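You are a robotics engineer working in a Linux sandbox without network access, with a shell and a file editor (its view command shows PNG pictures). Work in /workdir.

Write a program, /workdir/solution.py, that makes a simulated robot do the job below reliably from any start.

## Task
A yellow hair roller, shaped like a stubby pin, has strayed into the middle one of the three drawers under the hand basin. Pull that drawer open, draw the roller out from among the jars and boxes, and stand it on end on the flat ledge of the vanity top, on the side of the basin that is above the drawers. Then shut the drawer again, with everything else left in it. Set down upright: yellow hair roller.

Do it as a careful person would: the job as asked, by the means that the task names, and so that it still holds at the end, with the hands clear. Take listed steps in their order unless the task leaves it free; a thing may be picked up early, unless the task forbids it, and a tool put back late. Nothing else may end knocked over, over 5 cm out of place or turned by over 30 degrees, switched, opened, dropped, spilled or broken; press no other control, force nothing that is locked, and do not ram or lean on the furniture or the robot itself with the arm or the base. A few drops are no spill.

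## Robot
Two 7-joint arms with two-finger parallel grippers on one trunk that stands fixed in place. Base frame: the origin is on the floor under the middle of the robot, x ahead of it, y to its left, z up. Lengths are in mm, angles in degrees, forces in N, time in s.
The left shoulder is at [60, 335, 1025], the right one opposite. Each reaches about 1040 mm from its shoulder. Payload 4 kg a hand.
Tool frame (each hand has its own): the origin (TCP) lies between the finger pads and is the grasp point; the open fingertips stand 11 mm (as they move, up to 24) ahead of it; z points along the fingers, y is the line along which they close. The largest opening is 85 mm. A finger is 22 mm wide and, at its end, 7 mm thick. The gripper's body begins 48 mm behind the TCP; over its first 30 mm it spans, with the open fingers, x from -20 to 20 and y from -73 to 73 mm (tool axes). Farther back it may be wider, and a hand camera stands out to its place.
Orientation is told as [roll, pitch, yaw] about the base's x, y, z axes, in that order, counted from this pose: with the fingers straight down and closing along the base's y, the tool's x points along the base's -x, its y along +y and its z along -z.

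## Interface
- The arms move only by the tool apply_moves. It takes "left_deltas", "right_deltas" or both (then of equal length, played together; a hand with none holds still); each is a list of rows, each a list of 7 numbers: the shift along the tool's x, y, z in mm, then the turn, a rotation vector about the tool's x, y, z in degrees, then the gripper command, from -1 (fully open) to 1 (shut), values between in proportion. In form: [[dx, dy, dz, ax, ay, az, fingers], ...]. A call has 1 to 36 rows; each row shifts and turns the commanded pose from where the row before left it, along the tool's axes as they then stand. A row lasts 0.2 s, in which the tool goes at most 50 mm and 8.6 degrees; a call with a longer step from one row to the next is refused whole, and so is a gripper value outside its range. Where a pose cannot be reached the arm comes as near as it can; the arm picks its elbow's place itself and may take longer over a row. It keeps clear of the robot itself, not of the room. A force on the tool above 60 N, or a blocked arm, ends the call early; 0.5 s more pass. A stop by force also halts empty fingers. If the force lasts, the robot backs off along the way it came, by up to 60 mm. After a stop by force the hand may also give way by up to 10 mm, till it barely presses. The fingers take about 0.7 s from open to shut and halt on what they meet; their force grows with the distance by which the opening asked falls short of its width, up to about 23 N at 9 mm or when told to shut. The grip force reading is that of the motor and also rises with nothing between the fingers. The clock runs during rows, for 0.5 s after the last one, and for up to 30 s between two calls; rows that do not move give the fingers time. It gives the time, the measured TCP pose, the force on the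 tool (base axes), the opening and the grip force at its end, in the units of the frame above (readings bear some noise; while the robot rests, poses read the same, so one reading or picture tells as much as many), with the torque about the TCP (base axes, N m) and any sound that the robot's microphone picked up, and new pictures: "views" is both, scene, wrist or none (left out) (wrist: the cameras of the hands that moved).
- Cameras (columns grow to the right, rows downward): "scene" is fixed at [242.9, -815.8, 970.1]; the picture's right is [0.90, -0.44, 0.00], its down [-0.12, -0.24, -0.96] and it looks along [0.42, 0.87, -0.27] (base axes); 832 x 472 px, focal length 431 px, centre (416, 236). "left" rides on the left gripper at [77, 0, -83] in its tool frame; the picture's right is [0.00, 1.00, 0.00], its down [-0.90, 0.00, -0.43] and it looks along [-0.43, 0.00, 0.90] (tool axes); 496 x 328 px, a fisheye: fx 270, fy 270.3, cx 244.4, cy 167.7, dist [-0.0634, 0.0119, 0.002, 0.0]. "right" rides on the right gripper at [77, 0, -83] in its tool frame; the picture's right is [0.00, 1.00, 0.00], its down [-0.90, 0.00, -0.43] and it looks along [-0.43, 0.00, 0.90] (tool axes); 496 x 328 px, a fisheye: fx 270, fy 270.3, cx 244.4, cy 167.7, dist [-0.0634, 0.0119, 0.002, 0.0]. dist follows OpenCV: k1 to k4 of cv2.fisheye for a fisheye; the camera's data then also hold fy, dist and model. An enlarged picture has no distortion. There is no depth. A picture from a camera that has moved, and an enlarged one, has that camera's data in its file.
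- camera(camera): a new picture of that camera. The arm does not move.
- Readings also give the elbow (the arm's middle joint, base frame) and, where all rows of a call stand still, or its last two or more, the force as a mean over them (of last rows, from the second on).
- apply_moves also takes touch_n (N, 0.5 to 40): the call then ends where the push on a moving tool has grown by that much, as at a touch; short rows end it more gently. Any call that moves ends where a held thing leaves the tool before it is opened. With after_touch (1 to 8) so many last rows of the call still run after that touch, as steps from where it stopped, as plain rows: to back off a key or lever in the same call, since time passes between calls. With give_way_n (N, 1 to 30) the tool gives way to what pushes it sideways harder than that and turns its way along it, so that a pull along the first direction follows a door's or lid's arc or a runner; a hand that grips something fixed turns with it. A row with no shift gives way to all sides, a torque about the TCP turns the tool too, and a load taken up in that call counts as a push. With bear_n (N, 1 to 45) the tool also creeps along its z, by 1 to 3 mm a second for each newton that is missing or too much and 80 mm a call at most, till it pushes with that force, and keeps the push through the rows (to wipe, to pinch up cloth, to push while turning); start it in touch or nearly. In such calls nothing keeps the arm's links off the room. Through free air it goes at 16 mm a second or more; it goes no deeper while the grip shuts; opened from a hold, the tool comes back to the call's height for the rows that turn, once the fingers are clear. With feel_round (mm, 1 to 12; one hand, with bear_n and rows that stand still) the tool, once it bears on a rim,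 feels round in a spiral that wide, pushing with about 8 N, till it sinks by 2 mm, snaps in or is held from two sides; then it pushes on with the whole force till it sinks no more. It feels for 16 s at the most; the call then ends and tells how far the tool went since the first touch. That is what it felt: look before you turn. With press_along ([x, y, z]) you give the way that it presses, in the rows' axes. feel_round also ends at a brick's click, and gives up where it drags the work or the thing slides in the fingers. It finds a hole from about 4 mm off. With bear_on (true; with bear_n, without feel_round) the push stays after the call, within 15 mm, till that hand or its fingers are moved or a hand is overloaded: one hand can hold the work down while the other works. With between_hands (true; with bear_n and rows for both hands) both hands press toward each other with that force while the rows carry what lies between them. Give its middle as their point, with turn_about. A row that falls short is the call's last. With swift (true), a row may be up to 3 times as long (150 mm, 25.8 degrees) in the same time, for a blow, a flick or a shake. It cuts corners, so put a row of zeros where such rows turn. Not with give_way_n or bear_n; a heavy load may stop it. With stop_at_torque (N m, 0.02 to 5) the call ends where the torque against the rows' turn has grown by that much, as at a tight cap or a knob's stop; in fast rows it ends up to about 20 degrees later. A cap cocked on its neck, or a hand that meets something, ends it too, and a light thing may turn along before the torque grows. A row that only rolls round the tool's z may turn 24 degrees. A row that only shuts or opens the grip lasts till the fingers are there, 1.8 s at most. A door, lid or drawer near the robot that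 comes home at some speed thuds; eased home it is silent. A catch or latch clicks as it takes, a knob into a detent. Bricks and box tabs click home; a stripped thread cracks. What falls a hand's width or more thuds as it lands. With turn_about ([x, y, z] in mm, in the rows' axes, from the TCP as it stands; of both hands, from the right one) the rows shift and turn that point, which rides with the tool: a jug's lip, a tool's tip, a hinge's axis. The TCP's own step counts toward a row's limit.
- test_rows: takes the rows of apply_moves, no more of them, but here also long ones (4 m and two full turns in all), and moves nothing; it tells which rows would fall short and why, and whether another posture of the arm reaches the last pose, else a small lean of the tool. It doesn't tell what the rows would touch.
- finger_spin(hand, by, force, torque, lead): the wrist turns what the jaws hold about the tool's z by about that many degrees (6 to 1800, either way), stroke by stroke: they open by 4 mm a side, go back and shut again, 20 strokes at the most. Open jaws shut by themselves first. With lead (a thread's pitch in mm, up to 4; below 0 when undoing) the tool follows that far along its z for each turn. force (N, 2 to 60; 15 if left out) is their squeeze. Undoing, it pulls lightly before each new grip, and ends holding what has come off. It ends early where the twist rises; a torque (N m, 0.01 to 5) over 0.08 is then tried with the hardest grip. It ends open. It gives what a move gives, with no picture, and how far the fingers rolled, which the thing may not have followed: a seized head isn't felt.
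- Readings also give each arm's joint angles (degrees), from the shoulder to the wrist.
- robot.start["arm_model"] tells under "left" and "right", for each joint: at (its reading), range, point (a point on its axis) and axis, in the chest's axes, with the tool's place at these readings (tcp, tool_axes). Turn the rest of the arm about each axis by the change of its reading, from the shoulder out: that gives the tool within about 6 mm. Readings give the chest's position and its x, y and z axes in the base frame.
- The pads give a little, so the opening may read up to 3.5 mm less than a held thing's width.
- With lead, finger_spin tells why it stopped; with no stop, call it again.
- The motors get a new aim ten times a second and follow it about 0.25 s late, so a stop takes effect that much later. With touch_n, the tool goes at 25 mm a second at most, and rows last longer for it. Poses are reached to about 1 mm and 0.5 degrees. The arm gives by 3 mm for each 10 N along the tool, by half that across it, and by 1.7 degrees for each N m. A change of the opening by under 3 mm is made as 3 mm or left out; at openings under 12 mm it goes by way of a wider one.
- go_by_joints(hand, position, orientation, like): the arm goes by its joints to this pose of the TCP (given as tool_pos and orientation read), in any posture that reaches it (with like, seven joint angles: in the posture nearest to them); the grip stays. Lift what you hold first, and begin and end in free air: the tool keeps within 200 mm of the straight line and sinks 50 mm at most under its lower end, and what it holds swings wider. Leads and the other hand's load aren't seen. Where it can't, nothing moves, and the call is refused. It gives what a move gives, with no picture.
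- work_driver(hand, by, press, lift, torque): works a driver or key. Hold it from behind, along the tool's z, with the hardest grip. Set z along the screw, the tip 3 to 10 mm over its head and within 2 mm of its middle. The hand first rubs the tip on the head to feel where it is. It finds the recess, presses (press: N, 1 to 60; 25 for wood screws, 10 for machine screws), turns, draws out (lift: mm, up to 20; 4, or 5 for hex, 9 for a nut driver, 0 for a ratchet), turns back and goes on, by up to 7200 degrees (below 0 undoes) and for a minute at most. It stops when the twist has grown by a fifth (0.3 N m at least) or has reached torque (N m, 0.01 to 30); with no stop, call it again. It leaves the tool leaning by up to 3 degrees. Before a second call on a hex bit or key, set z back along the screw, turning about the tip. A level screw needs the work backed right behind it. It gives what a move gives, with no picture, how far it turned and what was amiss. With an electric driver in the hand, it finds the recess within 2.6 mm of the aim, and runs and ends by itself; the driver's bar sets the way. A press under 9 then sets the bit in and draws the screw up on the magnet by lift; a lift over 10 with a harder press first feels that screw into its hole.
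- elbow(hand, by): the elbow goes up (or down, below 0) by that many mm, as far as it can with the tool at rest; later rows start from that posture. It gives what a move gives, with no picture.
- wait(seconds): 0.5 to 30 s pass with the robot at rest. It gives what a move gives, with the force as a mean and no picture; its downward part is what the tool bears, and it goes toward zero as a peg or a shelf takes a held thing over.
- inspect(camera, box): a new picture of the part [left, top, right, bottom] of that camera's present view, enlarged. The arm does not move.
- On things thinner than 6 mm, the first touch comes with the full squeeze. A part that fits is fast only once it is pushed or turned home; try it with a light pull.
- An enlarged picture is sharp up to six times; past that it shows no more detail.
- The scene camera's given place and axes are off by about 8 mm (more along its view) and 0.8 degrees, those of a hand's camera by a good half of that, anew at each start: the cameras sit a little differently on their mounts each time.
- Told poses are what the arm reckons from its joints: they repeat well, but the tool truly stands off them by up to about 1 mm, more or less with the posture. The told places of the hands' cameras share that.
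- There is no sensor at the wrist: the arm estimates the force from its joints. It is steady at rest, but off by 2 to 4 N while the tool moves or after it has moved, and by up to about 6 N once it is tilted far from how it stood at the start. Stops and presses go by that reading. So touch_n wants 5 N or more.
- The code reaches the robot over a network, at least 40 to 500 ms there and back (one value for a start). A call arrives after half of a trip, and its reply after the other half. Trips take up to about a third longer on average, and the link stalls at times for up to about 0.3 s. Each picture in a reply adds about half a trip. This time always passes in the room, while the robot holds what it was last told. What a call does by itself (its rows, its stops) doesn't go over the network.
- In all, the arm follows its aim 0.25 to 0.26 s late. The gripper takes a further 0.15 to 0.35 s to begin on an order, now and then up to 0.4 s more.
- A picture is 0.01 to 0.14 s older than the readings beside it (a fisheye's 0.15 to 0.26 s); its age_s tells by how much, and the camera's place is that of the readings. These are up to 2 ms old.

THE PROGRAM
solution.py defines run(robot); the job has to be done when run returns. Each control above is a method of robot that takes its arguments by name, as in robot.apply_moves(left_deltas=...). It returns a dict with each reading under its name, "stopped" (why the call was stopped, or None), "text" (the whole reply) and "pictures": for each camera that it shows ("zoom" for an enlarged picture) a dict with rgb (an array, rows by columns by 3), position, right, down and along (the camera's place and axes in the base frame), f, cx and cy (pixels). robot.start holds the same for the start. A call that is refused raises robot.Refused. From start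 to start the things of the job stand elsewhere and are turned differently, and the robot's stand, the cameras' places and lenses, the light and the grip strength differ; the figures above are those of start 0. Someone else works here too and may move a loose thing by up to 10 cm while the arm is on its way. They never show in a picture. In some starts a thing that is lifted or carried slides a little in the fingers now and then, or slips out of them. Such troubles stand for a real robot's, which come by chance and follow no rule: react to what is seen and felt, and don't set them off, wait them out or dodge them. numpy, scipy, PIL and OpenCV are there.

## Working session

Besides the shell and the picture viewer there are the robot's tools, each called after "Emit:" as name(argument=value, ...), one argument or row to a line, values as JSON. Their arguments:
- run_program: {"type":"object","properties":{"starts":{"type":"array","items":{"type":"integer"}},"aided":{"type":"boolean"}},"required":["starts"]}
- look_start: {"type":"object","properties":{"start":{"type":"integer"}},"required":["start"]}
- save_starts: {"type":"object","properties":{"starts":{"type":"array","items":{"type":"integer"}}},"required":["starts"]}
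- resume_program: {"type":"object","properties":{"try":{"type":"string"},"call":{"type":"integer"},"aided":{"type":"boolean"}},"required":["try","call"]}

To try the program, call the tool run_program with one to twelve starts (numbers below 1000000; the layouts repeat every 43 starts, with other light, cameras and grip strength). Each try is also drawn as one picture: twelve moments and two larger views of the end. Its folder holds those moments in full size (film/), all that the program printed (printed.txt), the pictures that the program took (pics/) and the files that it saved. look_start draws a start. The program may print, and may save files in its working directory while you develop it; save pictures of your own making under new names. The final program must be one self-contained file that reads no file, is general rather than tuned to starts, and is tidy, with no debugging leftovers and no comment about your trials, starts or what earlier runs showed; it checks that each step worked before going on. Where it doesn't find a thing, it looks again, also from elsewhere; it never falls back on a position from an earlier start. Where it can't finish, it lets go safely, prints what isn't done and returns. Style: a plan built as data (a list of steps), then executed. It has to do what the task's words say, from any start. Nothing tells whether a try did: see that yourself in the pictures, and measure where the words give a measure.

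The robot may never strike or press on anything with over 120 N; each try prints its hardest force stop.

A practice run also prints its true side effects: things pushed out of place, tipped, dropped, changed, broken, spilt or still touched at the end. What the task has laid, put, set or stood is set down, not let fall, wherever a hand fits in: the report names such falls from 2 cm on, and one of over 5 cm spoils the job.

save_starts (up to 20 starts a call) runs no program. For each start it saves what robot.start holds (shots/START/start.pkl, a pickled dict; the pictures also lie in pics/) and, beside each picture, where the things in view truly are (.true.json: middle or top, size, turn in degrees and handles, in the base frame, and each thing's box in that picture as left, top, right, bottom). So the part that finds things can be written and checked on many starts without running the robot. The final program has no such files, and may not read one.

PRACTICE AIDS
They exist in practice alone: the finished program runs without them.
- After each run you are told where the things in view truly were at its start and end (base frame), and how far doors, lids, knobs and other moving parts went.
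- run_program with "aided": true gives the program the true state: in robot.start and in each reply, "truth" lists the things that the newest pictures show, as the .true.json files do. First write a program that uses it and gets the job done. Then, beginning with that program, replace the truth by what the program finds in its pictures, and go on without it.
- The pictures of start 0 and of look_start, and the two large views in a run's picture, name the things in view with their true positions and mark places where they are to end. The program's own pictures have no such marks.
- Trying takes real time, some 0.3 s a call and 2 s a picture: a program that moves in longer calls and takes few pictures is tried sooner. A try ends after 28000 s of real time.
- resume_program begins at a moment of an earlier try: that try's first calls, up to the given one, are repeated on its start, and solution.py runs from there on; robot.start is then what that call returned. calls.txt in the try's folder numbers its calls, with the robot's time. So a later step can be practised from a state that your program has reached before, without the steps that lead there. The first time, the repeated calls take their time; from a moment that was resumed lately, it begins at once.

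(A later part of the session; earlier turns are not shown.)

```bash
cd /workdir && cat src/d_plan.py src/e_hand.py
```

```text
# ---------------------------------------------------------------- planning grips

# A way to hold the roller: how it lies in tool axes before and after the fingers shut.
Hold = namedtuple("Hold", "before after opening width cost")


def lean_and_heading(axes):
    """The tool's lean from straight down (a rotation vector) and its heading within the wrist's range."""
    fingers = axes[..., 2]
    lean = unit(np.cross(-UP, fingers)) * np.radians(angle_between(-UP, fingers))[..., None]
    upright = Rotation.from_rotvec(-lean).as_matrix() @ axes
    return lean, (np.degrees(np.arctan2(-upright[..., 0, 1], upright[..., 1, 1])) + 45) % 360 - 45


def axis_points(roller):
    return roller.centre + np.arange(-ROLLER_HALF, ROLLER_HALF)[:, None] * roller.axis


def length_between_pads(held):
    x, _, z = axis_points(held).T
    return np.sum((np.abs(x) < 11) & (-13 < z) & (z < 23))


def side_hold(angle, depth, rise, skew, margin):
    """The pads on the roller's sides, the hand at an angle to its axis; None if they would cover too little."""
    axis = turn(Y, -angle) @ -UP
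    before, after = (Roller(depth * UP - rise * a, a) for a in (unit(axis + np.tan(np.radians(skew)) * Y), axis))
    x, y, _ = np.abs(axis_points(before).T)
    opening, covered = 2 * np.ceil(ROLLER_RADIUS + margin + y[x < 17].max()), length_between_pads(after)
    cost = 0.35 * max(32 - covered, 0) + 0.3 * abs(rise) + 0.25 * (depth - 8) + 0.7 * abs(skew) + 0.5 * (10 - margin)
    return Hold(before, after, opening, 2 * ROLLER_RADIUS, cost) if covered >= 16 else None


def end_hold(depth, side, margin):
    """The pads on the roller's ends."""
    roller = Roller(depth * UP, side * Y)
    return Hold(roller, roller, 2 * (ROLLER_HALF + margin), 2 * ROLLER_HALF, 0.4 * depth + 0.5 * (10 - margin))


@functools.lru_cache
def all_holds():
    angles, margins = [*range(-165, 180, 15), 37, 52, 68], (4, 10)
    holds = [side_hold(*p) for p in itertools.product(angles, (8, 12, 15, 19), (-6, 2, 10, 17), (-22, -11, 0, 11, 22), margins)]
    holds += [end_hold(*p) for p in itertools.product((12, 19), (-1, 1), margins)]
    return sorted(filter(None, holds), key=lambda hold: hold.cost)


def rated_poses(room, places, axes, shape):
    """Pairs of cost and pose, the best first; cheap where the hand has room and the arm is at ease."""
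    stretch = np.linalg.norm(places - HAND_LENGTH * axes[..., 2] - SHOULDER, axis=1)
    twist = np.abs(lean_and_heading(axes)[1] - 135)
    able = (stretch < ARM_LENGTH) & (stretch > 300) & (axes[:, 2, 2] < 0.3) & (twist < 170)
    places, axes, stretch, twist = places[able], axes[able], stretch[able], twist[able]
    clear = np.maximum(room.clearance(places, axes, shape), 0)
    costs = 40 * np.exp(-clear / 4) + np.maximum(stretch - 680, 0) ** 2 / 200 + twist / 40
    return [(costs[i], Pose(places[i], axes[i])) for i in np.argsort(costs) if clear[i] > 1]


def poses_for(room, held, roller, shape):
    """The tool's rated poses, all round the roller's axis, that bring a roller so held to that place."""
    in_tool, in_room = (np.vstack([r.axis, across_axis(r.axis)]) for r in (held, roller))
    axes = turn(roller.axis, np.arange(0, 360, 7.5)) @ in_room.T @ in_tool
    return rated_poses(room, roller.centre - axes @ held.centre, axes, shape)


def ways_to_stand(room, held, shape):
    """Triples of cost, pose and goal for standing the roller on the ledge, the best first."""
    goals = [Roller(room.knob + spot + ROLLER_HALF * UP, UP) for spot in (LEDGE_SPOT, FRONT_LEDGE_SPOT)]
    return sorted(((cost + 4 * rank, pose, goal) for rank, goal in enumerate(goals)
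                   for cost, pose in poses_for(room, held, goal, shape)), key=lambda option: option[0])


def rated_grips(room, roller, must_stand=False):
    """Triples of cost, hold and pose, the best first. A hold that cannot stand the roller up costs extra."""
    grips, best = [], np.inf
    for hold in all_holds():
        if hold.cost > best + 3:
            break
        shape = hand_shape(hold.opening, hold.width)
        poses = poses_for(room, hold.before, roller, shape)
        stands = ways_to_stand(room, hold.after, shape) if poses else []
        if poses and (stands or not must_stand):
            extra = hold.cost + (stands[0][0] if stands else 40)
            grips += [(cost + extra, hold, pose) for cost, pose in poses]
            best = min(best, poses[0][0] + extra)
    return sorted(grips, key=lambda grip: grip[0])


def rated_releases(room, held, shape):
    """Pairs of pose and goal for setting the roller down: standing on the ledge, else lying where a better grip can be had."""
    goal = standing_goal(room)
    yield from ((pose, goal) for _, pose in poses_for(room, held, goal, shape))
    goals = [Roller(spot + ROLLER_RADIUS * UP, axis) for axis in turn(UP, np.arange(0, 360, 20)) @ X
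             for spot in (room.knob + LEDGE_SPOT, room.open_knob + DRAWER_SPOT)]
    options = [(*poses[0], goal) for goal in goals if (poses := poses_for(room, held, goal, shape))]
    for _, pose, goal in sorted(options, key=lambda option: option[0]):
        if rated_grips(room, goal, must_stand=True):
            yield pose, goal


def rated_presses(room, roller):
    """Poses with the shut fingertips on top of the roller, the best and most upright first."""
    steep = abs(roller.axis[2])
    top = roller.centre + UP / max(np.sqrt(1 - steep ** 2) / ROLLER_RADIUS, steep / ROLLER_HALF)
    leans = np.arange(-28, 29, 7)
    axes = np.array([tool_axes(roll, pitch, 0) @ turn(UP, twist) for roll, pitch, twist in grid(leans, leans, range(0, 360, 30))])
    poses = rated_poses(room, top - linkage(0)[0, 1] * axes[..., 2], axes, hand_shape(0))
    return [pose for _, pose in sorted(poses, key=lambda pair: pair[0] + 0.4 * angle_between(pair[1].axes[:, 2], -UP))]


# ---------------------------------------------------------------- planning ways

def shifted(pose, by):
    return Pose(pose.place + by, pose.axes)


def backed_off(pose, distance=70.0):
    return shifted(pose, -distance * pose.axes[:, 2])


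def raised_to(pose, z):
    return shifted(pose, max(z - pose.place[2], 0) * UP)


def blend(a, b, share):
    """The pose that share of the way from a to b; the wrist turns within its range."""
    (lean_a, heading_a), (lean_b, heading_b) = lean_and_heading(a.axes), lean_and_heading(b.axes)
    lean = Rotation.from_rotvec(lean_a + share * (lean_b - lean_a)).as_matrix()
    return Pose(a.place + share * (b.place - a.place), lean @ tool_axes(0, 0, heading_a + share * (heading_b - heading_a)))


def swing_between(a, b):
    """No less than the angle through which the tool turns from a to b."""
    (lean_a, heading_a), (lean_b, heading_b) = lean_and_heading(a.axes), lean_and_heading(b.axes)
    return np.degrees(np.linalg.norm(lean_b - lean_a)) + abs(heading_b - heading_a)


def subdivide(way, step, swing):
    """The way as poses that lie at most a step and a swing apart."""
    poses = [way[0]]
    for a, b in zip(way, way[1:]):
        count = int(np.ceil(max(np.linalg.norm(b.place - a.place) / step, swing_between(a, b) / swing) - 1e-6))
        poses += [blend(a, b, (i + 1) / count) for i in range(count)]
    return poses


def possible_ways(room, start, goal):
    """Ways from start to goal. Between drawer and top they rise over the drawer, so that nothing can fall to the floor."""
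    front, back = sorted((start, goal), key=lambda pose: pose.place[0])
    if front.place[0] < room.knob[0] - 30 < back.place[0]:
        for rise, shares in itertools.product((65, 130), ((0, 0), (0, 0.5), (0, 1), (0.5, 0.5), (0.5, 1), (1, 1))):
            ends = raised_to(front, room.knob[2] + 150), raised_to(back, room.knob[2] + TOP + rise)
            shaft = [Pose(np.r_[(room.open_knob + DRAWER_SPOT)[:2], end.place[2]], blend(front, back, share).axes)
                     for end, share in zip(ends, shares)]
            way = [front, ends[0], *shaft, ends[1], back]
            yield way if front is start else way[::-1]
    else:
        yield [start, goal]
        for z in max(start.place[2], goal.place[2]) + np.array([0, 60, 130]):
            yield [start, raised_to(start, z), raised_to(goal, z), goal]


def clear_ways(room, start, goal, shape):
    """The ways on which the shape touches nothing, the shortest and roomiest first."""
    rated = []
    for way in possible_ways(room, start, goal):
        places, axes = map(np.array, zip(*subdivide(way, 12, 3)))
        clear = room.clearance(places, axes, shape)
        if clear.min() > min(6, clear[0] - 0.5, clear[-1] - 0.5):
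            rated.append((np.sum(1 + 20 * np.exp(-np.maximum(clear, 0) / 6)), way[1:]))
    return [way for _, way in sorted(rated, key=lambda pair: pair[0])]


# ---------------------------------------------------------------- driving a hand

class Hand:
    """One arm with its gripper and camera. A move that does not end as asked raises Trouble."""

    def __init__(self, robot, side):
        self.robot, self.side, self.reading = robot, side, robot.start
        self.asked_opening = OPEN
        self.camera_offset = None

    @property
    def pose(self):
        return Pose(np.array(self.reading[f"{self.side}_tool_pos"], float), tool_axes(*self.reading[f"{self.side}_orientation"]))

    @property
    def opening(self):
        return float(np.clip(self.reading[f"{self.side}_width"], 0, OPEN))

    def is_holding(self):
        return self.asked_opening == 0 and self.opening > 12

    def elbow_is_in(self):
        """Whether the elbow has swung toward the trunk, which it would meet as the hand goes down."""
        return self.reading[f"{self.side}_joint angles"][2] > 10

    def _rows(self, poses):
        grip = np.interp(self.asked_opening, [0, 1, OPEN], [1, 0.99, -1])
        rows = [[*a.axes.T @ (b.place - a.place), *Rotation.from_matrix(a.axes.T @ b.axes).as_rotvec(degrees=True), grip]
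                for a, b in zip(poses, poses[1:])]
        return {f"{self.side}_deltas": np.array(rows).tolist()}

    def can_follow(self, way):
        poses = subdivide([self.pose, *way], 150, 30)
        return len(poses) < 2 or "fall short" not in self.robot.test_rows(**self._rows(poses[:37]))["text"]

    def miss(self, goal):
        return np.linalg.norm(self.pose.place - goal.place)

    def push(self, *way, step, **options):
        """Go through the poses, against a load if need be. Tells whether a touch (touch_n) ended the move."""
        poses = subdivide([self.pose, *way], step, 7.0)[1:]
        for first in range(0, len(poses), 36):
            part = poses[first:first + 36]
            self.reading = self.robot.apply_moves(**self._rows([self.pose, *part]), **options)
            stopped = self.reading["stopped"]
            if stopped and "as much as was asked" in stopped:
                return True
            if stopped or self.miss(part[-1]) > 20:
                raise Trouble(stopped or "the arm fell short")
        return False

    def move(self, *way, step=40.0):
        """Go through the poses in free air, and make up for what is left at the end."""
        self.push(*way, step=step)
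        if self.miss(way[-1]) > 2.5:
            self.push(way[-1], step=10)
        if self.miss(way[-1]) > 6:
            raise Trouble("the hand did not get to its goal")

    def go_by_joints(self, place, orientation, like):
        self.reading = self.robot.go_by_joints(hand=self.side, position=place, orientation=orientation, like=like)
        if self.reading["stopped"]:
            raise Trouble(self.reading["stopped"])

    def fingers(self, opening):
        if opening != self.asked_opening:
            self.asked_opening = opening
            self.reading = self.robot.apply_moves(**self._rows([self.pose, self.pose]))

    def _view(self, picture):
        return View(picture, 0.0 if self.camera_offset is None else self.pose.axes @ self.camera_offset)

    def look(self):
        return self._view(self.robot.camera(camera=self.side)["pictures"][self.side])

    def zoom(self, view, middle, half):
        """An enlargement of the square of pixels round the middle."""
        size = view.rgb.shape[1::-1]
        box = np.clip([middle - half, middle + half], 0, size).astype(int).ravel().tolist()
        return self._view(self.robot.inspect(camera=self.side, box=box)["pictures"]["zoom"])

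    def sight_roller(self, view, zone):
        """A sharp outline of the roller, if the view shows all of it in the zone; else None."""
        pixels = yellow_patch(view, zone)
        size = np.array(view.rgb.shape[1::-1])
        if pixels is None or pixels.min() < 2 or np.any(pixels.max(axis=0) > size - 3):
            return None
        zoom = self.zoom(view, (pixels.min(axis=0) + pixels.max(axis=0)) / 2, max(0.7 * np.ptp(pixels, axis=0).max(), 42))
        pixels = yellow_patch(zoom, zone)
        return None if pixels is None else Sighting(zoom, zoom.rays(pixels[np.linspace(0, len(pixels) - 1, 70).astype(int)]))
```

```bash
cd /workdir && cat src/f_steps.py; cat dev/shim.py; cat dev/brief.sh; cat dev/common.py; cat dev/follow.py; cat dev/fmap.py
```

```text
# ---------------------------------------------------------------- the job

PARKED = np.array([400.0, -420.0, 1030.0])
# Poses from which the drawer fronts are seen, and a posture that keeps the elbow clear of the trunk.
SURVEYS = [([420, 60, 760], [0, -25, 0]), ([400, 160, 720], [0, -30, -10]), ([400, -40, 720], [0, -30, 10])]
SURVEY_POSTURE = [15, 45, -25, 120, 130, 25, 40]
KNOB_OPENING, KNOB_GRIP = 56.0, np.array([-2.0, 0.0, 2.0])

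# Where the roller may be: a zone, and the hand's places and orientations for looking there, all from the knob.
Area = namedtuple("Area", "zone looks views_wanted")
IN_DRAWER = Area([[40, -160, DRAWER_FLOOR], [340, 160, 30]],
                 [([150, -60, 250], [0, 0, 0]), ([170, 70, 230], [0, 0, 0]), ([190, -60, 230], [0, 25, 90]),
                  ([130, 40, 230], [0, 10, 90]), ([110, -90, 250], [0, 15, 150])], 3)
ON_TOP = Area([[0, -215, TOP - 130], [430, 560, TOP + 60]],
              [([60, -100, TOP + 150], [0, 35, 150]), ([0, -20, TOP + 120], [0, 55, 150]),
               ([120, 120, TOP + 150], [0, 35, 180]), ([60, 60, TOP + 130], [0, 50, 190])], 2)


class Job:
    """What is known so far."""

    def __init__(self, robot):
        self.robot, self.hand = robot, Hand(robot, "left")
        self.room = None
        self.knob = None  # where the middle drawer's knob was last
        self.roller = None  # where the roller was last seen
        self.held = None  # the roller in tool axes, while it is in the hand
        self.goal = None  # where it is being carried
        self.on_knob = False


def hand_with_load(job):
    shape = hand_shape(max(job.hand.opening, 12.0))
    if job.held is None:
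        return shape
    line = job.held.centre + np.linspace(-1, 1, 5)[:, None] * (ROLLER_HALF - 9) * job.held.axis
    return np.vstack([shape, balls(line, ROLLER_RADIUS)])


def try_travel(job, goal, then=(), shape=None):
    """Go to the goal by a clear way, if the arm can follow that and the poses that come then."""
    shape = hand_with_load(job) if shape is None else shape
    for way in clear_ways(job.room, job.hand.pose, goal, shape)[:3]:
        if job.hand.can_follow([*way, *then]):
            job.hand.move(*way, step=40 if job.held is None else 28)
            return True
    return False


def clear_the_way(job):
    other = Hand(job.robot, "right")
    other.move(Pose(PARKED, other.pose.axes))


def find_drawer(job):
    for place, orientation in SURVEYS:
        job.hand.go_by_joints(place, orientation, SURVEY_POSTURE)
        job.knob = find_knob_column(job.hand.look())
        if job.knob is not None:
            return
    raise Trouble("the drawers' knobs are not in sight")


def face_drawers(job):
    """Go before the drawers, where there is room to swing the elbow out."""
    place, orientation = SURVEYS[0]
    if job.room and not try_travel(job, Pose(np.array(place, float), tool_axes(*orientation))):
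        raise Trouble("there is no way back to the drawers")
    job.hand.go_by_joints(place, orientation, SURVEY_POSTURE)


def poses_before_knob(knob):
    """A far and a near pose for looking at the knob. Close to the trunk, the hand comes more from above."""
    far_pitch, near_pitch = np.interp(knob[0], [450, 600], [-20, -35]), np.interp(knob[0], [360, 460], [-22, -38])
    return (Pose(np.r_[max(knob[0] - 145, 350), knob[1], knob[2] + 190], tool_axes(0, far_pitch, 0)),
            Pose(knob + [-12, 0, 55], tool_axes(0, near_pitch, 0)))


def look_at_knob(job, within):
    hand = job.hand
    hand.fingers(OPEN)
    if hand.camera_offset is None:
        hand.camera_offset = camera_offset(hand.look(), *hand.pose, hand.opening)
    view = hand.look()
    knob = find_knob(view, job.knob, within)
    if knob is not None:
        knob = find_knob(hand.zoom(view, view.project(knob), 70), knob, 10)
    if knob is None:
        raise Trouble("the knob is not in sight")
    job.knob = knob


def take_knob(job):
    hand = job.hand
    if hand.elbow_is_in():
        face_drawers(job)
    hand.move(poses_before_knob(job.knob)[0])
    look_at_knob(job, 60)
    hand.move(poses_before_knob(job.knob)[1])
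    look_at_knob(job, 24)
    job.room = job.room or Room(job.knob)
    pitch = np.interp(job.room.open_knob[0], [360, 410], [-30, -37])  # leaves room for the wrist at the pull's end
    hand.fingers(KNOB_OPENING)
    job.on_knob = True
    hand.move(Pose(job.knob + KNOB_GRIP, tool_axes(0, pitch, 0)), step=15)
    hand.fingers(0)
    if not 24 < hand.opening < 37:
        raise Trouble("the fingers missed the knob")
    if hand.elbow_is_in():
        raise Trouble("the elbow is in the way")


def slide_drawer(job, x, **options):
    """Move the gripped knob toward this x."""
    hand = job.hand
    try:
        hand.push(shifted(hand.pose, (x - job.knob[0]) * X), **options)
    finally:
        job.knob = np.r_[(hand.pose.place - KNOB_GRIP)[:2], KNOB_HEIGHT]
    if hand.opening < 22:
        raise Trouble("the knob slipped out of the fingers")


def leave_knob(job):
    job.hand.fingers(KNOB_OPENING)
    job.hand.move(poses_before_knob(job.knob)[1], step=20)
    job.on_knob = False


def pull_drawer(job):
    end = job.room.open_knob[0]
    slide_drawer(job, end + 6, step=15, give_way_n=5)
    slide_drawer(job, end - 12, step=3, touch_n=10)
    job.room = Room(np.r_[job.room.knob[0], job.knob[1:]])
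    leave_knob(job)
    look_at_knob(job, 40)
    if abs(job.knob[0] - end) > 9:
        raise Trouble("the drawer is not fully open")
    job.hand.move(poses_before_knob(job.knob)[0])


def search(job, area, origin):
    """Look over the area; gives the views and the sightings of the roller."""
    views, sightings = [], []
    for place, orientation in area.looks:
        if len(sightings) == area.views_wanted:
            break
        if job.hand.elbow_is_in():
            face_drawers(job)
        if try_travel(job, Pose(origin + place, tool_axes(*orientation))):
            job.hand.fingers(OPEN)
            views.append(job.hand.look())
            sightings += filter(None, [job.hand.sight_roller(views[-1], origin + np.array(area.zone))])
    return views, sightings


def find_roller(job):
    room = job.room
    areas = [(IN_DRAWER, room.open_knob), (ON_TOP, room.knob)]
    for area, origin in areas if job.hand.pose.place[0] < room.knob[0] - 30 else areas[::-1]:
        views, sightings = search(job, area, origin)
        if area is IN_DRAWER and views:
            room.contents = find_contents(views, room)
        if len(sightings) > 1:
            job.roller, misfit = locate_roller(room, sightings)
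            if misfit > FAIR_FIT:
                raise Trouble("the views of the roller do not agree")
            return
    raise Trouble("the roller is not in sight")


def sight_near(job, place):
    sighting = job.hand.sight_roller(job.hand.look(), [place - 35, place + 35])
    if sighting is None:
        raise Trouble("the roller is not where it was")
    return sighting


def nudge_roller(job):
    """Press the shut fingertips lightly on the roller and draw it a little toward the open."""
    hand, room = job.hand, job.room
    spot = room.knob + LEDGE_SPOT if job.roller.centre[2] > room.knob[2] + 200 else room.open_knob + DRAWER_SPOT
    drag = 35 * unit((spot - job.roller.centre) * [1, 1, 0])
    hand.fingers(0)
    for pose in rated_presses(room, job.roller)[:40:4]:
        if try_travel(job, shifted(pose, 30 * UP), then=[pose, shifted(pose, drag)]):
            if hand.push(shifted(pose, -10 * UP), step=3, touch_n=6):
                hand.push(shifted(hand.pose, -2 * UP), shifted(hand.pose, drag - 2 * UP), step=3)
            hand.move(shifted(hand.pose, 40 * UP), step=15)
            return


def hover_over_roller(job):
    """Bring the hand before the roller, ready for the best grip that the arm can reach."""
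    refused = []
    for _, hold, pose in rated_grips(job.room, job.roller):
        if len(refused) < 20 and all(swing_between(pose, other) > 12 for other in refused):
            if try_travel(job, backed_off(pose), then=[pose]):
                job.hand.fingers(hold.opening)
                return hold, pose
            refused.append(pose)
    nudge_roller(job)
    raise Trouble("there was no room for the fingers round the roller")


def grasp_roller(job):
    hand = job.hand
    for _ in range(3):
        hold, pose = hover_over_roller(job)
        before = job.roller
        job.roller, misfit = fit_roller([sight_near(job, before.centre)], before, *freedoms(before), stiffness=0.1)
        shift = job.roller.centre - before.centre
        if misfit > FAIR_FIT or np.linalg.norm(shift) > 12:
            raise Trouble("the roller has moved")
        if np.linalg.norm(shift) < 2.5 and angle_between(before.axis, job.roller.axis) < 5:
            break
    pose = shifted(pose, shift)
    hand.move(backed_off(pose, 55))
    hand.push(pose, step=4, touch_n=8)
    if hand.miss(pose) < 4:
        hand.fingers(0)
    if abs(hand.opening + 1 - hold.width) > 4:
        hand.fingers(hold.opening)
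        hand.move(backed_off(hand.pose), step=15)
        raise Trouble("the fingers did not get round the roller")
    job.held = hold.after
    hand.move(shifted(hand.pose, 35 * UP), step=15)


def look_at_load(job):
    """See how the roller now lies in the fingers; gives its pose in the room."""
    place, axes = pose = job.hand.pose
    sighting = sight_near(job, place + axes @ job.held.centre)
    roller, misfit = locate_in_hand(sighting, pose, job.hand.opening, job.held)
    if misfit > FAIR_FIT:
        raise Trouble("the roller sits askew in the fingers")
    roller = with_hollow_ahead(roller, [sighting])
    job.held = Roller(axes.T @ (roller.centre - place), axes.T @ roller.axis)
    return roller


def release_opening(job):
    return min(job.hand.opening + 26, OPEN)


def carry_roller(job):
    look_at_load(job)
    if length_between_pads(job.held) < 12:
        raise Trouble("the roller has slid to the fingertips")
    shape = hand_shape(release_opening(job), job.hand.opening)
    for pose, goal in itertools.islice(rated_releases(job.room, job.held, shape), 25):
        if try_travel(job, shifted(pose, 35 * UP), then=[pose]):
            job.goal = goal
            return
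    raise Trouble("there is no way to carry the roller")


def set_down(job):
    """Lower the roller till it is felt and seen to rest, then let go."""
    hand, touches = job.hand, 0
    while True:
        roller = look_at_load(job)
        if angle_between(roller.axis, job.goal.axis) > 10:
            raise Trouble("the roller has turned in the fingers")
        gap = roller.centre[2] - job.goal.centre[2]
        if touches > 2 or touches > 0 and gap < 5:
            break
        if not hand.push(shifted(hand.pose, -(gap + 12) * UP), step=3, touch_n=6):
            raise Trouble("the roller met nothing to rest on")
        touches += 1
    release_roller(job)


def release_roller(job):
    job.hand.fingers(release_opening(job))
    job.held = None
    job.hand.move(backed_off(job.hand.pose), step=15)


def check_roller(job):
    find_roller(job)
    goal = standing_goal(job.room)
    if angle_between(job.roller.axis, UP) > 8 or np.linalg.norm(job.roller.centre - goal.centre) > 35:
        raise Trouble("the roller does not stand on the ledge yet")


def push_drawer(job):
    home = job.room.knob[0]
    slide_drawer(job, max(home - 22, job.knob[0]), step=15, give_way_n=5)
    for _ in range(2):  # the first push may end at the catch
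        slide_drawer(job, home + 12, step=1.5, touch_n=12)
    leave_knob(job)
    look_at_knob(job, 40)
    if job.knob[0] < home - 4:
        raise Trouble("the drawer is not shut")


def withdraw(job):
    job.hand.move(poses_before_knob(job.knob)[0])


def let_go(job):
    """Leave the hand empty and free, with whatever it held at rest."""
    hand = job.hand
    if job.on_knob:
        leave_knob(job)
    elif job.held is not None and hand.is_holding():
        hand.push(Pose(np.r_[hand.pose.place[:2], job.room.knob[2] + DRAWER_FLOOR], hand.pose.axes), step=5, touch_n=7)
        release_roller(job)
    job.held = None


Step = namedtuple("Step", "name action on_trouble")
PLAN = [
    Step("move the right hand aside", clear_the_way, "move the right hand aside"),
    Step("find the middle drawer", find_drawer, "find the middle drawer"),
    Step("take its knob", take_knob, "take its knob"),
    Step("pull the drawer open", pull_drawer, "take its knob"),
    Step("find the roller", find_roller, "find the roller"),
    Step("grasp the roller", grasp_roller, "find the roller"),
    Step("carry it to the ledge", carry_roller, "find the roller"),
    Step("set it down", set_down, "find the roller"),
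    Step("check that it stands", check_roller, "grasp the roller"),
    Step("return to the drawer", face_drawers, "return to the drawer"),
    Step("take the knob again", take_knob, "take the knob again"),
    Step("push the drawer shut", push_drawer, "take the knob again"),
    Step("withdraw the hand", withdraw, "withdraw the hand"),
]
TRIES_PER_STEP = 8


def attempt(name, action, job):
    try:
        action(job)
        return True
    except (Trouble, job.robot.Refused) as trouble:
        print(f"Could not {name}: {trouble}.")
        return False


def run(robot):
    job, names = Job(robot), [step.name for step in PLAN]
    failures, index = dict.fromkeys(names, 0), 0
    while index < len(PLAN):
        step = PLAN[index]
        if attempt(step.name, step.action, job):
            index += 1
            continue
        attempt("let go", let_go, job)
        failures[step.name] += 1
        index = names.index(step.on_trouble)
        if failures[step.name] == TRIES_PER_STEP:
            print("Not done:", "; ".join(names[index:]))
            return
    print("The roller stands on the ledge and the drawer is shut.")


# ======== development shim
import time as _time, json as _json
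np.set_printoptions(precision=1, suppress=True, linewidth=200)
_truth = {}
def _note(*a):
    open('notes.txt', 'a').write(' '.join(map(str, a)) + '\n')
class _Spy:
    def __init__(s, robot): s._r = robot; s.start = robot.start; s.Refused = robot.Refused; s._see(robot.start); s.n = 0
    def _see(s, r):
        for t in r.get('truth') or []: _truth[t['name']] = t
    def __getattr__(s, name):
        def call(**kw):
            r = getattr(s._r, name)(**kw); s._see(r); s.n += 1
            if name in ('apply_moves', 'go_by_joints'):
                odd = [l for l in r['text'].split('\n') if any(w in l for w in ('reach', 'heard', 'leant'))]
                _note('   ', s.n, name[:5], len(kw.get('left_deltas', [])), 't', r['clock'], r['left_tool_pos'], r['left_orientation'], 'F', r['left_force'], 'w', r['left_width'], 'J', np.round(r['left_joint angles']).astype(int), r['stopped'] or '', *odd)
            if name == 'test_rows' and 'short' in r['text']: _note('   ', s.n, 'test', r['text'][:90].replace('\n', ' '))
            return r
        return call
def _rs(r): return 'c%s a%s' % (r.centre, np.round(r.axis * 100).astype(int))
def _tr():
    t = _truth.get('yellow hair roller'); return t and (t['centre'], 'tilt', t['tilt'], 'yaw', t['yaw'])
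def _wrap(name, show):
    f = globals()[name]
    def g(*a, **k):
        t = _time.process_time(); r = f(*a, **k); _note('  ', name, show(r, *a), 'cpu %.1f' % (_time.process_time() - t)); return r
    globals()[name] = g
_wrap('locate_roller', lambda r, room, s: (_rs(r[0]), 'rel', (r[0].centre - room.open_knob).round().tolist(), 'misfit %.2f' % r[1], len(s), 'TRUE', _tr()))
_wrap('look_at_load', lambda r, job: (_rs(r), 'held', _rs(job.held), 'TRUE', _tr()))
_wrap('look_at_knob', lambda r, job, w: (job.knob, job.hand.camera_offset, 'TRUE', _truth.get('vanity second drawer', {}).get('handles')))
_wrap('find_contents', lambda r, v, room: [(b - room.open_knob)[:, :2].T.ravel().astype(int).tolist() for b in r])
_wrap('hover_over_roller', lambda r, job: ('hold', _rs(r[0].before), 'open %.0f cost %.1f' % (r[0].opening, r[0].cost), 'clear', job.room.clearance(r[1].place[None], r[1].axes[None], hand_shape(r[0].opening, r[0].width))))
_wrap('locate_in_hand', lambda r, s, p, o, h: ('misfit %.2f' % r[1], r[0] and _rs(r[0]), 'TRUE', _tr()))
_wrap('nudge_roller', lambda r, job: '')
_fit = fit_roller
def fit_roller(s, g, *a, **k):
    r = _fit(s, g, *a, **k)
    if k.get('stiffness') and abs(a[0][0][0]) == 1: _note('   fit', _rs(r[0]), 'shift', r[0].centre - g.centre, 'misfit %.2f' % r[1], 'TRUE', _tr())
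    return r
_attempt = attempt
def attempt(name, action, job):
    def act(job):
        try: action(job)
        except Exception as e: _note('FAILED', name, ':', str(e)[:90]); raise
    _note('STEP', name); return _attempt(name, act, job)
_run = run
def run(robot): _run(_Spy(robot))
#!/bin/bash
# brief.sh run... : the notes without plain moves
for r in "$@"; do echo "== $r"; grep -v -E '^STEP|look_at_knob|find_contents|look_at_load| test |   fit ' /workdir/runs/$r/notes.txt | awk '!/ apply | go_by / || /reach|leant|left the|limit|blocked/' | sed "s/array//g; s/'//g; s/cpu.*//; s/, tilt,/ t/; s/, yaw,/ y/; s/F \[[^]]*\]//; s/(left hand): //; s/; the comm.*//; s/\.0\b//g; s/  */ /g" | cut -c1-${W:-170}; done
import sys,time; sys.path.insert(0,'/workdir/dev')
from data import *
exec(''.join(open(f).read() for f in sorted(glob.glob('/workdir/src/*.py'))))
np.set_printoptions(precision=1,suppress=True,linewidth=200)
def off_of(log):
    r=log['far']; return camera_offset(View(r['pictures']['left']), np.array(r['left_tool_pos']), tool_axes(*r['left_orientation']), r['left_width'])
def view(pic, off):
    ax=np.array([pic['right'],pic['down'],pic['along']]); 
    R=ax.T@np.array([[0,1,0],[-0.9026,0,-0.4305],[-0.4305,0,0.9026]])
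    return View(pic,R@off)
def sight(v):
    p=yellow_patch(v,[[-1e4]*3,[1e4]*3]); return Sighting(v,v.rays(p[np.linspace(0,len(p)-1,70).astype(int)]))
from common import *
from kin import Kin
K=Kin(pickle.load(open('/workdir/shots/14/start.pkl','rb')),'left')
def jac(q):
    R=np.eye(3); t=np.zeros(3); P=[];A=[]
    for i in range(7):
        P.append(R@K.pt[i]+t); A.append(R@K.ax[i])
        Q=Rotation.from_rotvec(K.ax[i]*np.radians(q[i]-K.at[i])).as_matrix()
        t=t+R@(K.pt[i]-Q@K.pt[i]); R=R@Q
    p=R@K.tcp+t; P=np.array(P);A=np.array(A)
    return p,R@K.R,np.vstack([np.cross(A,p-P).T/1000,A.T]),P
def follow(q,way,w=np.ones(7),null=0.0,q0=None,step=10,swing=2):
    q=np.array(q,float); p,R,J,_=jac(q); out=[]
    for pose in subdivide([Pose(p,R),*way],step,swing)[1:]:
        for it in range(3):
            p,R,J,_=jac(q)
            e=np.r_[(pose.place-p)/1000,Rotation.from_matrix(pose.axes@R.T).as_rotvec()]
            Jw=J*w; pinv=w[:,None]*Jw.T@np.linalg.inv(Jw@Jw.T+1e-5*np.eye(6))
            dq=np.degrees(pinv@e)
            if null and it==0: dq+=(np.eye(7)-pinv@J)@(null*(q0-q))
            q=q+dq
        out.append(q)
    return np.array(out)
def P(p,o): return Pose(np.array(p,float),tool_axes(*o))
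if __name__=='__main__':
    cases=[([26,46,-33,124,97,41,41],P([560,104,561],[0,-35,0]),[19,79,-21,106,139,50,23]),
    ([19,79,-21,106,139,50,23],P([688,105,427],[0,-22,0]),[40,98,35,61,99,-18,27]),
    ([28,80,-22,109,134,55,17],P([634,61,426],[0,-22,0]),[25,93,-9,67,94,17,65]),
    ([22,79,-20,94,128,41,33],P([738,56,427],[0,-22,0]),[17,104,-32,36,73,33,116]),
    ([27,80,-27,127,135,55,8],P([580,176,601],[0,0,0]),[34,71,31,84,130,-39,20]),
    ([32,79,-30,121,127,53,12],P([529,130,600],[0,0,0]),[-1,76,-42,89,68,44,108]),
    ([14,76,-44,79,62,50,103],P([549,0,601],[0,25,90]),[0,79,-40,84,41,21,44]),
    ([0,79,-40,84,41,21,44],P([496,-13,392],[0,30,90]),[2,105,-36,71,48,6,50]),
    ([41,107,35,55,72,-9,48],P([547,106,370],[0,-32,0]),[73,116,50,84,24,-28,60]),
    ([28,102,-8,60,118,22,41],P([368,59,372],[0,-30,0]),[37,107,-22,97,144,62,5])]
    for q,p,r in cases: print(np.round(follow(q,[p])[-1]).astype(int),r)
from common import *
from multiprocessing import Pool
def room_of(k):
    room=Room(np.array([*k,371.])); o=room.open_knob*[1,1,0]
    for x in (91,164,236): room.contents.append(o+np.array([[x-33,-50,290],[x+33,42,330]]))
    for x in (96,180): room.contents.append(o+np.array([[x-37,55,290],[x+37,136,361]]))
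    return room
def fits(room,r):
    pts=r.centre+np.array([s*28.5*r.axis+t*13.8*np.cross(UP,r.axis) for s in(-1,0,1) for t in(-1,1)])
    return room.distance(pts).min()>-3
def one(a):
    k,x,y,yaw=a; room=room_of(k); r=Roller(room.open_knob+[x,y,-81+13.8],turn(UP,yaw)@X)
    if not fits(room,r): return ' '
    g=rated_grips(room,r)
    if not g: return '.'
    c,h,p=g[0]; st=bool(ways_to_stand(room,h.after,hand_shape(h.opening,h.width)))
    cl=room.clearance(p.place[None],p.axes[None],hand_shape(h.opening,h.width))[0]
    return ('S' if cl>3 else 's') if st else ('E' if h.width>40 else 'L') if cl>3 else ('e' if h.width>40 else 'l')
if __name__=='__main__':
    XS=(80,110,140,170,200,230,260)
    with Pool(2) as p:
        for k in eval(sys.argv[1]):
            t=time.time(); print(k,' '.join('x=%-10d'%x for x in XS))
            for y in eval(sys.argv[2]):
                res=p.map(one,[(k,x,y,yaw) for x in XS for yaw in range(0,360,30)])
                print('y=%-7d'%y,' '.join(''.join(res[i:i+12]) for i in range(0,len(res),12)),'%.0fs'%(time.time()-t),flush=True)
```

View /workdir/start0/pics/000_scene.png

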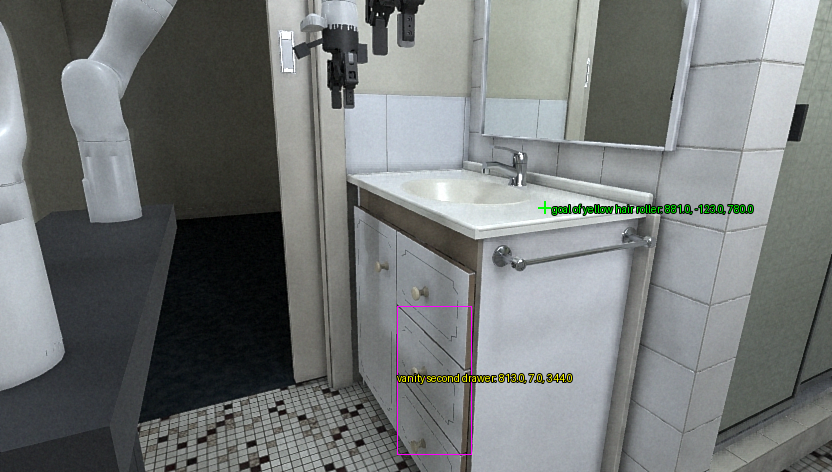

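```bash
cd /workdir && ls runs | tail -30; ls runs/018_start16; ls runs/018_start16/film; dev/brief.sh 018_start16 | head -60
```

```text
009_start6
009_start7
009_start8
009_start9
010_start4
011_start5
012_start11
013_start13
014_start2
015_start2
016_start2
017_start11
017_start13
017_start3
017_start5
017_start6
018_start11
018_start14
018_start15
018_start16
018_start17
018_start18
018_start19
018_start20
018_start21
018_start22
018_start23
018_start6
019_start19
020_start19
calls.txt
film
film.png
notes.txt
pics
printed.txt
solution.py
00_0s.png
01_18s.png
02_37s.png
03_55s.png
04_73s.png
05_98s.png
06_129s.png
07_162s.png
08_204s.png
09_242s.png
10_290s.png
11_326s.png
== 018_start16
 locate_roller (c[ 551.3 -129. 318.5] a[ 0 0 100], rel, [142, -135, -52], misfit 0.21, 3, TRUE, ([551, -130, 318] t 0 y 157)) 
 hover_over_roller (hold, c[-1.2 0. 20.6] a[ 60 0 -80], open 48 cost 6.5, clear, ([5.3])) 
 locate_in_hand (misfit 0.20, c[ 551.8 -131.6 347.8] a[ 0 6 100], TRUE, ([551, -130, 349] t 0 y 157)) 
 46 apply 29 t 62.8 [573.3, -84.2, 722] [0.8, 31.5, 120.6] w 0 J [ 19 60 -22 92 23 4 11] stopped in row 16 the held thing left the tool
FAILED carry it to the ledge : stopped in row 16 the held thing left the tool
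 locate_roller (c[505.9 -98.6 303.8] a[-64 77 0], rel, [97, -105, -67], misfit 0.30, 3, TRUE, ([504, -101, 303] t 90 y -140)) 
 nudge_roller 
FAILED grasp the roller : there was no room for the fingers round the roller
 locate_roller (c[506.1 -98.8 303.8] a[-64 77 0], rel, [97, -105, -67], misfit 0.30, 3, TRUE, ([504, -101, 303] t 90 y -140)) 
 nudge_roller 
FAILED grasp the roller : there was no room for the fingers round the roller
 locate_roller (c[ 506.6 -100.1 303.8] a[-64 77 0], rel, [98, -106, -67], misfit 0.32, 3, TRUE, ([505, -103, 303] t 90 y -140)) 
 nudge_roller 
FAILED grasp the roller : there was no room for the fingers round the roller
 locate_roller (c[ 507.7 -102.2 303.8] a[-64 77 0], rel, [99, -108, -67], misfit 0.32, 3, TRUE, ([506, -105, 303] t 90 y -140)) 
 nudge_roller 
FAILED grasp the roller : there was no room for the fingers round the roller
 locate_roller (c[ 518.7 -101.6 303.8] a[-64 77 0], rel, [110, -108, -67], misfit 0.29, 3, TRUE, ([518, -104, 303] t 90 y 40)) 
 nudge_roller 
FAILED grasp the roller : there was no room for the fingers round the roller
 locate_roller (c[ 530.1 -100.2 303.8] a[-64 77 0], rel, [121, -106, -67], misfit 0.31, 3, TRUE, ([529, -103, 303] t 90 y 40)) 
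 nudge_roller 
FAILED grasp the roller : there was no room for the fingers round the roller
 locate_roller (c[540.9 -98.4 303.8] a[-65 76 0], rel, [132, -104, -67], misfit 0.31, 3, TRUE, ([540, -101, 303] t 90 y 41)) 
 hover_over_roller (hold, c[ 9.5 1.9 21.5] a[-95 -19 -25], open 42 cost 19.9, clear, ([2.6])) 
FAILED grasp the roller : the fingers did not get round the roller
 locate_roller (c[540.9 -98.6 303.8] a[-64 76 0], rel, [132, -105, -67], misfit 0.30, 3, TRUE, ([540, -101, 303] t 90 y 41)) 
 hover_over_roller (hold, c[ 9.5 1.9 21.5] a[-95 -19 -25], open 42 cost 19.9, clear, ([2.6])) 
FAILED grasp the roller : the fingers did not get round the roller
```

```bash
cd /workdir && ls runs/018_start16/pics | head -60; cat dev/mont.py
```

```text
000_left.json
000_left.png
000_right.json
000_right.png
000_scene.json
000_scene.png
004_left.json
004_left.png
006_left.json
006_left.png
007_left.json
007_left.png
008_zoom.json
008_zoom.png
011_left.json
011_left.png
012_zoom.json
012_zoom.png
023_left.json
023_left.png
024_zoom.json
024_zoom.png
029_left.json
029_left.png
030_zoom.json
030_zoom.png
034_left.json
034_left.png
035_zoom.json
035_zoom.png
038_left.json
038_left.png
040_zoom.json
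040_zoom.png
045_left.json
045_left.png
046_zoom.json
046_zoom.png
052_left.json
052_left.png
053_zoom.json
053_zoom.png
061_left.json
061_left.png
062_zoom.json
062_zoom.png
065_left.json
065_left.png
066_zoom.json
066_zoom.png
070_left.json
070_left.png
071_zoom.json
071_zoom.png
085_left.json
085_left.png
086_zoom.json
086_zoom.png
089_left.json
089_left.png
import sys
from PIL import Image, ImageDraw
def mont(files, out, cols=3, w=560):
    ims=[Image.open(f).convert('RGB') for f in files]
    ims=[m.resize((w,int(m.height*w/m.width)),Image.LANCZOS) for m in ims]
    h=max(m.height for m in ims); rows=(len(ims)+cols-1)//cols
    W=Image.new('RGB',(w*cols,h*rows))
    for i,(m,f) in enumerate(zip(ims,files)):
        ImageDraw.Draw(m).text((3,3),'/'.join(f.split('/')[-3:]),fill=(255,0,0))
        W.paste(m,(w*(i%cols),h*(i//cols)))
    W.save(out)
if __name__=='__main__':
    mont(sys.argv[4:],sys.argv[1],int(sys.argv[2]),int(sys.argv[3]))
```

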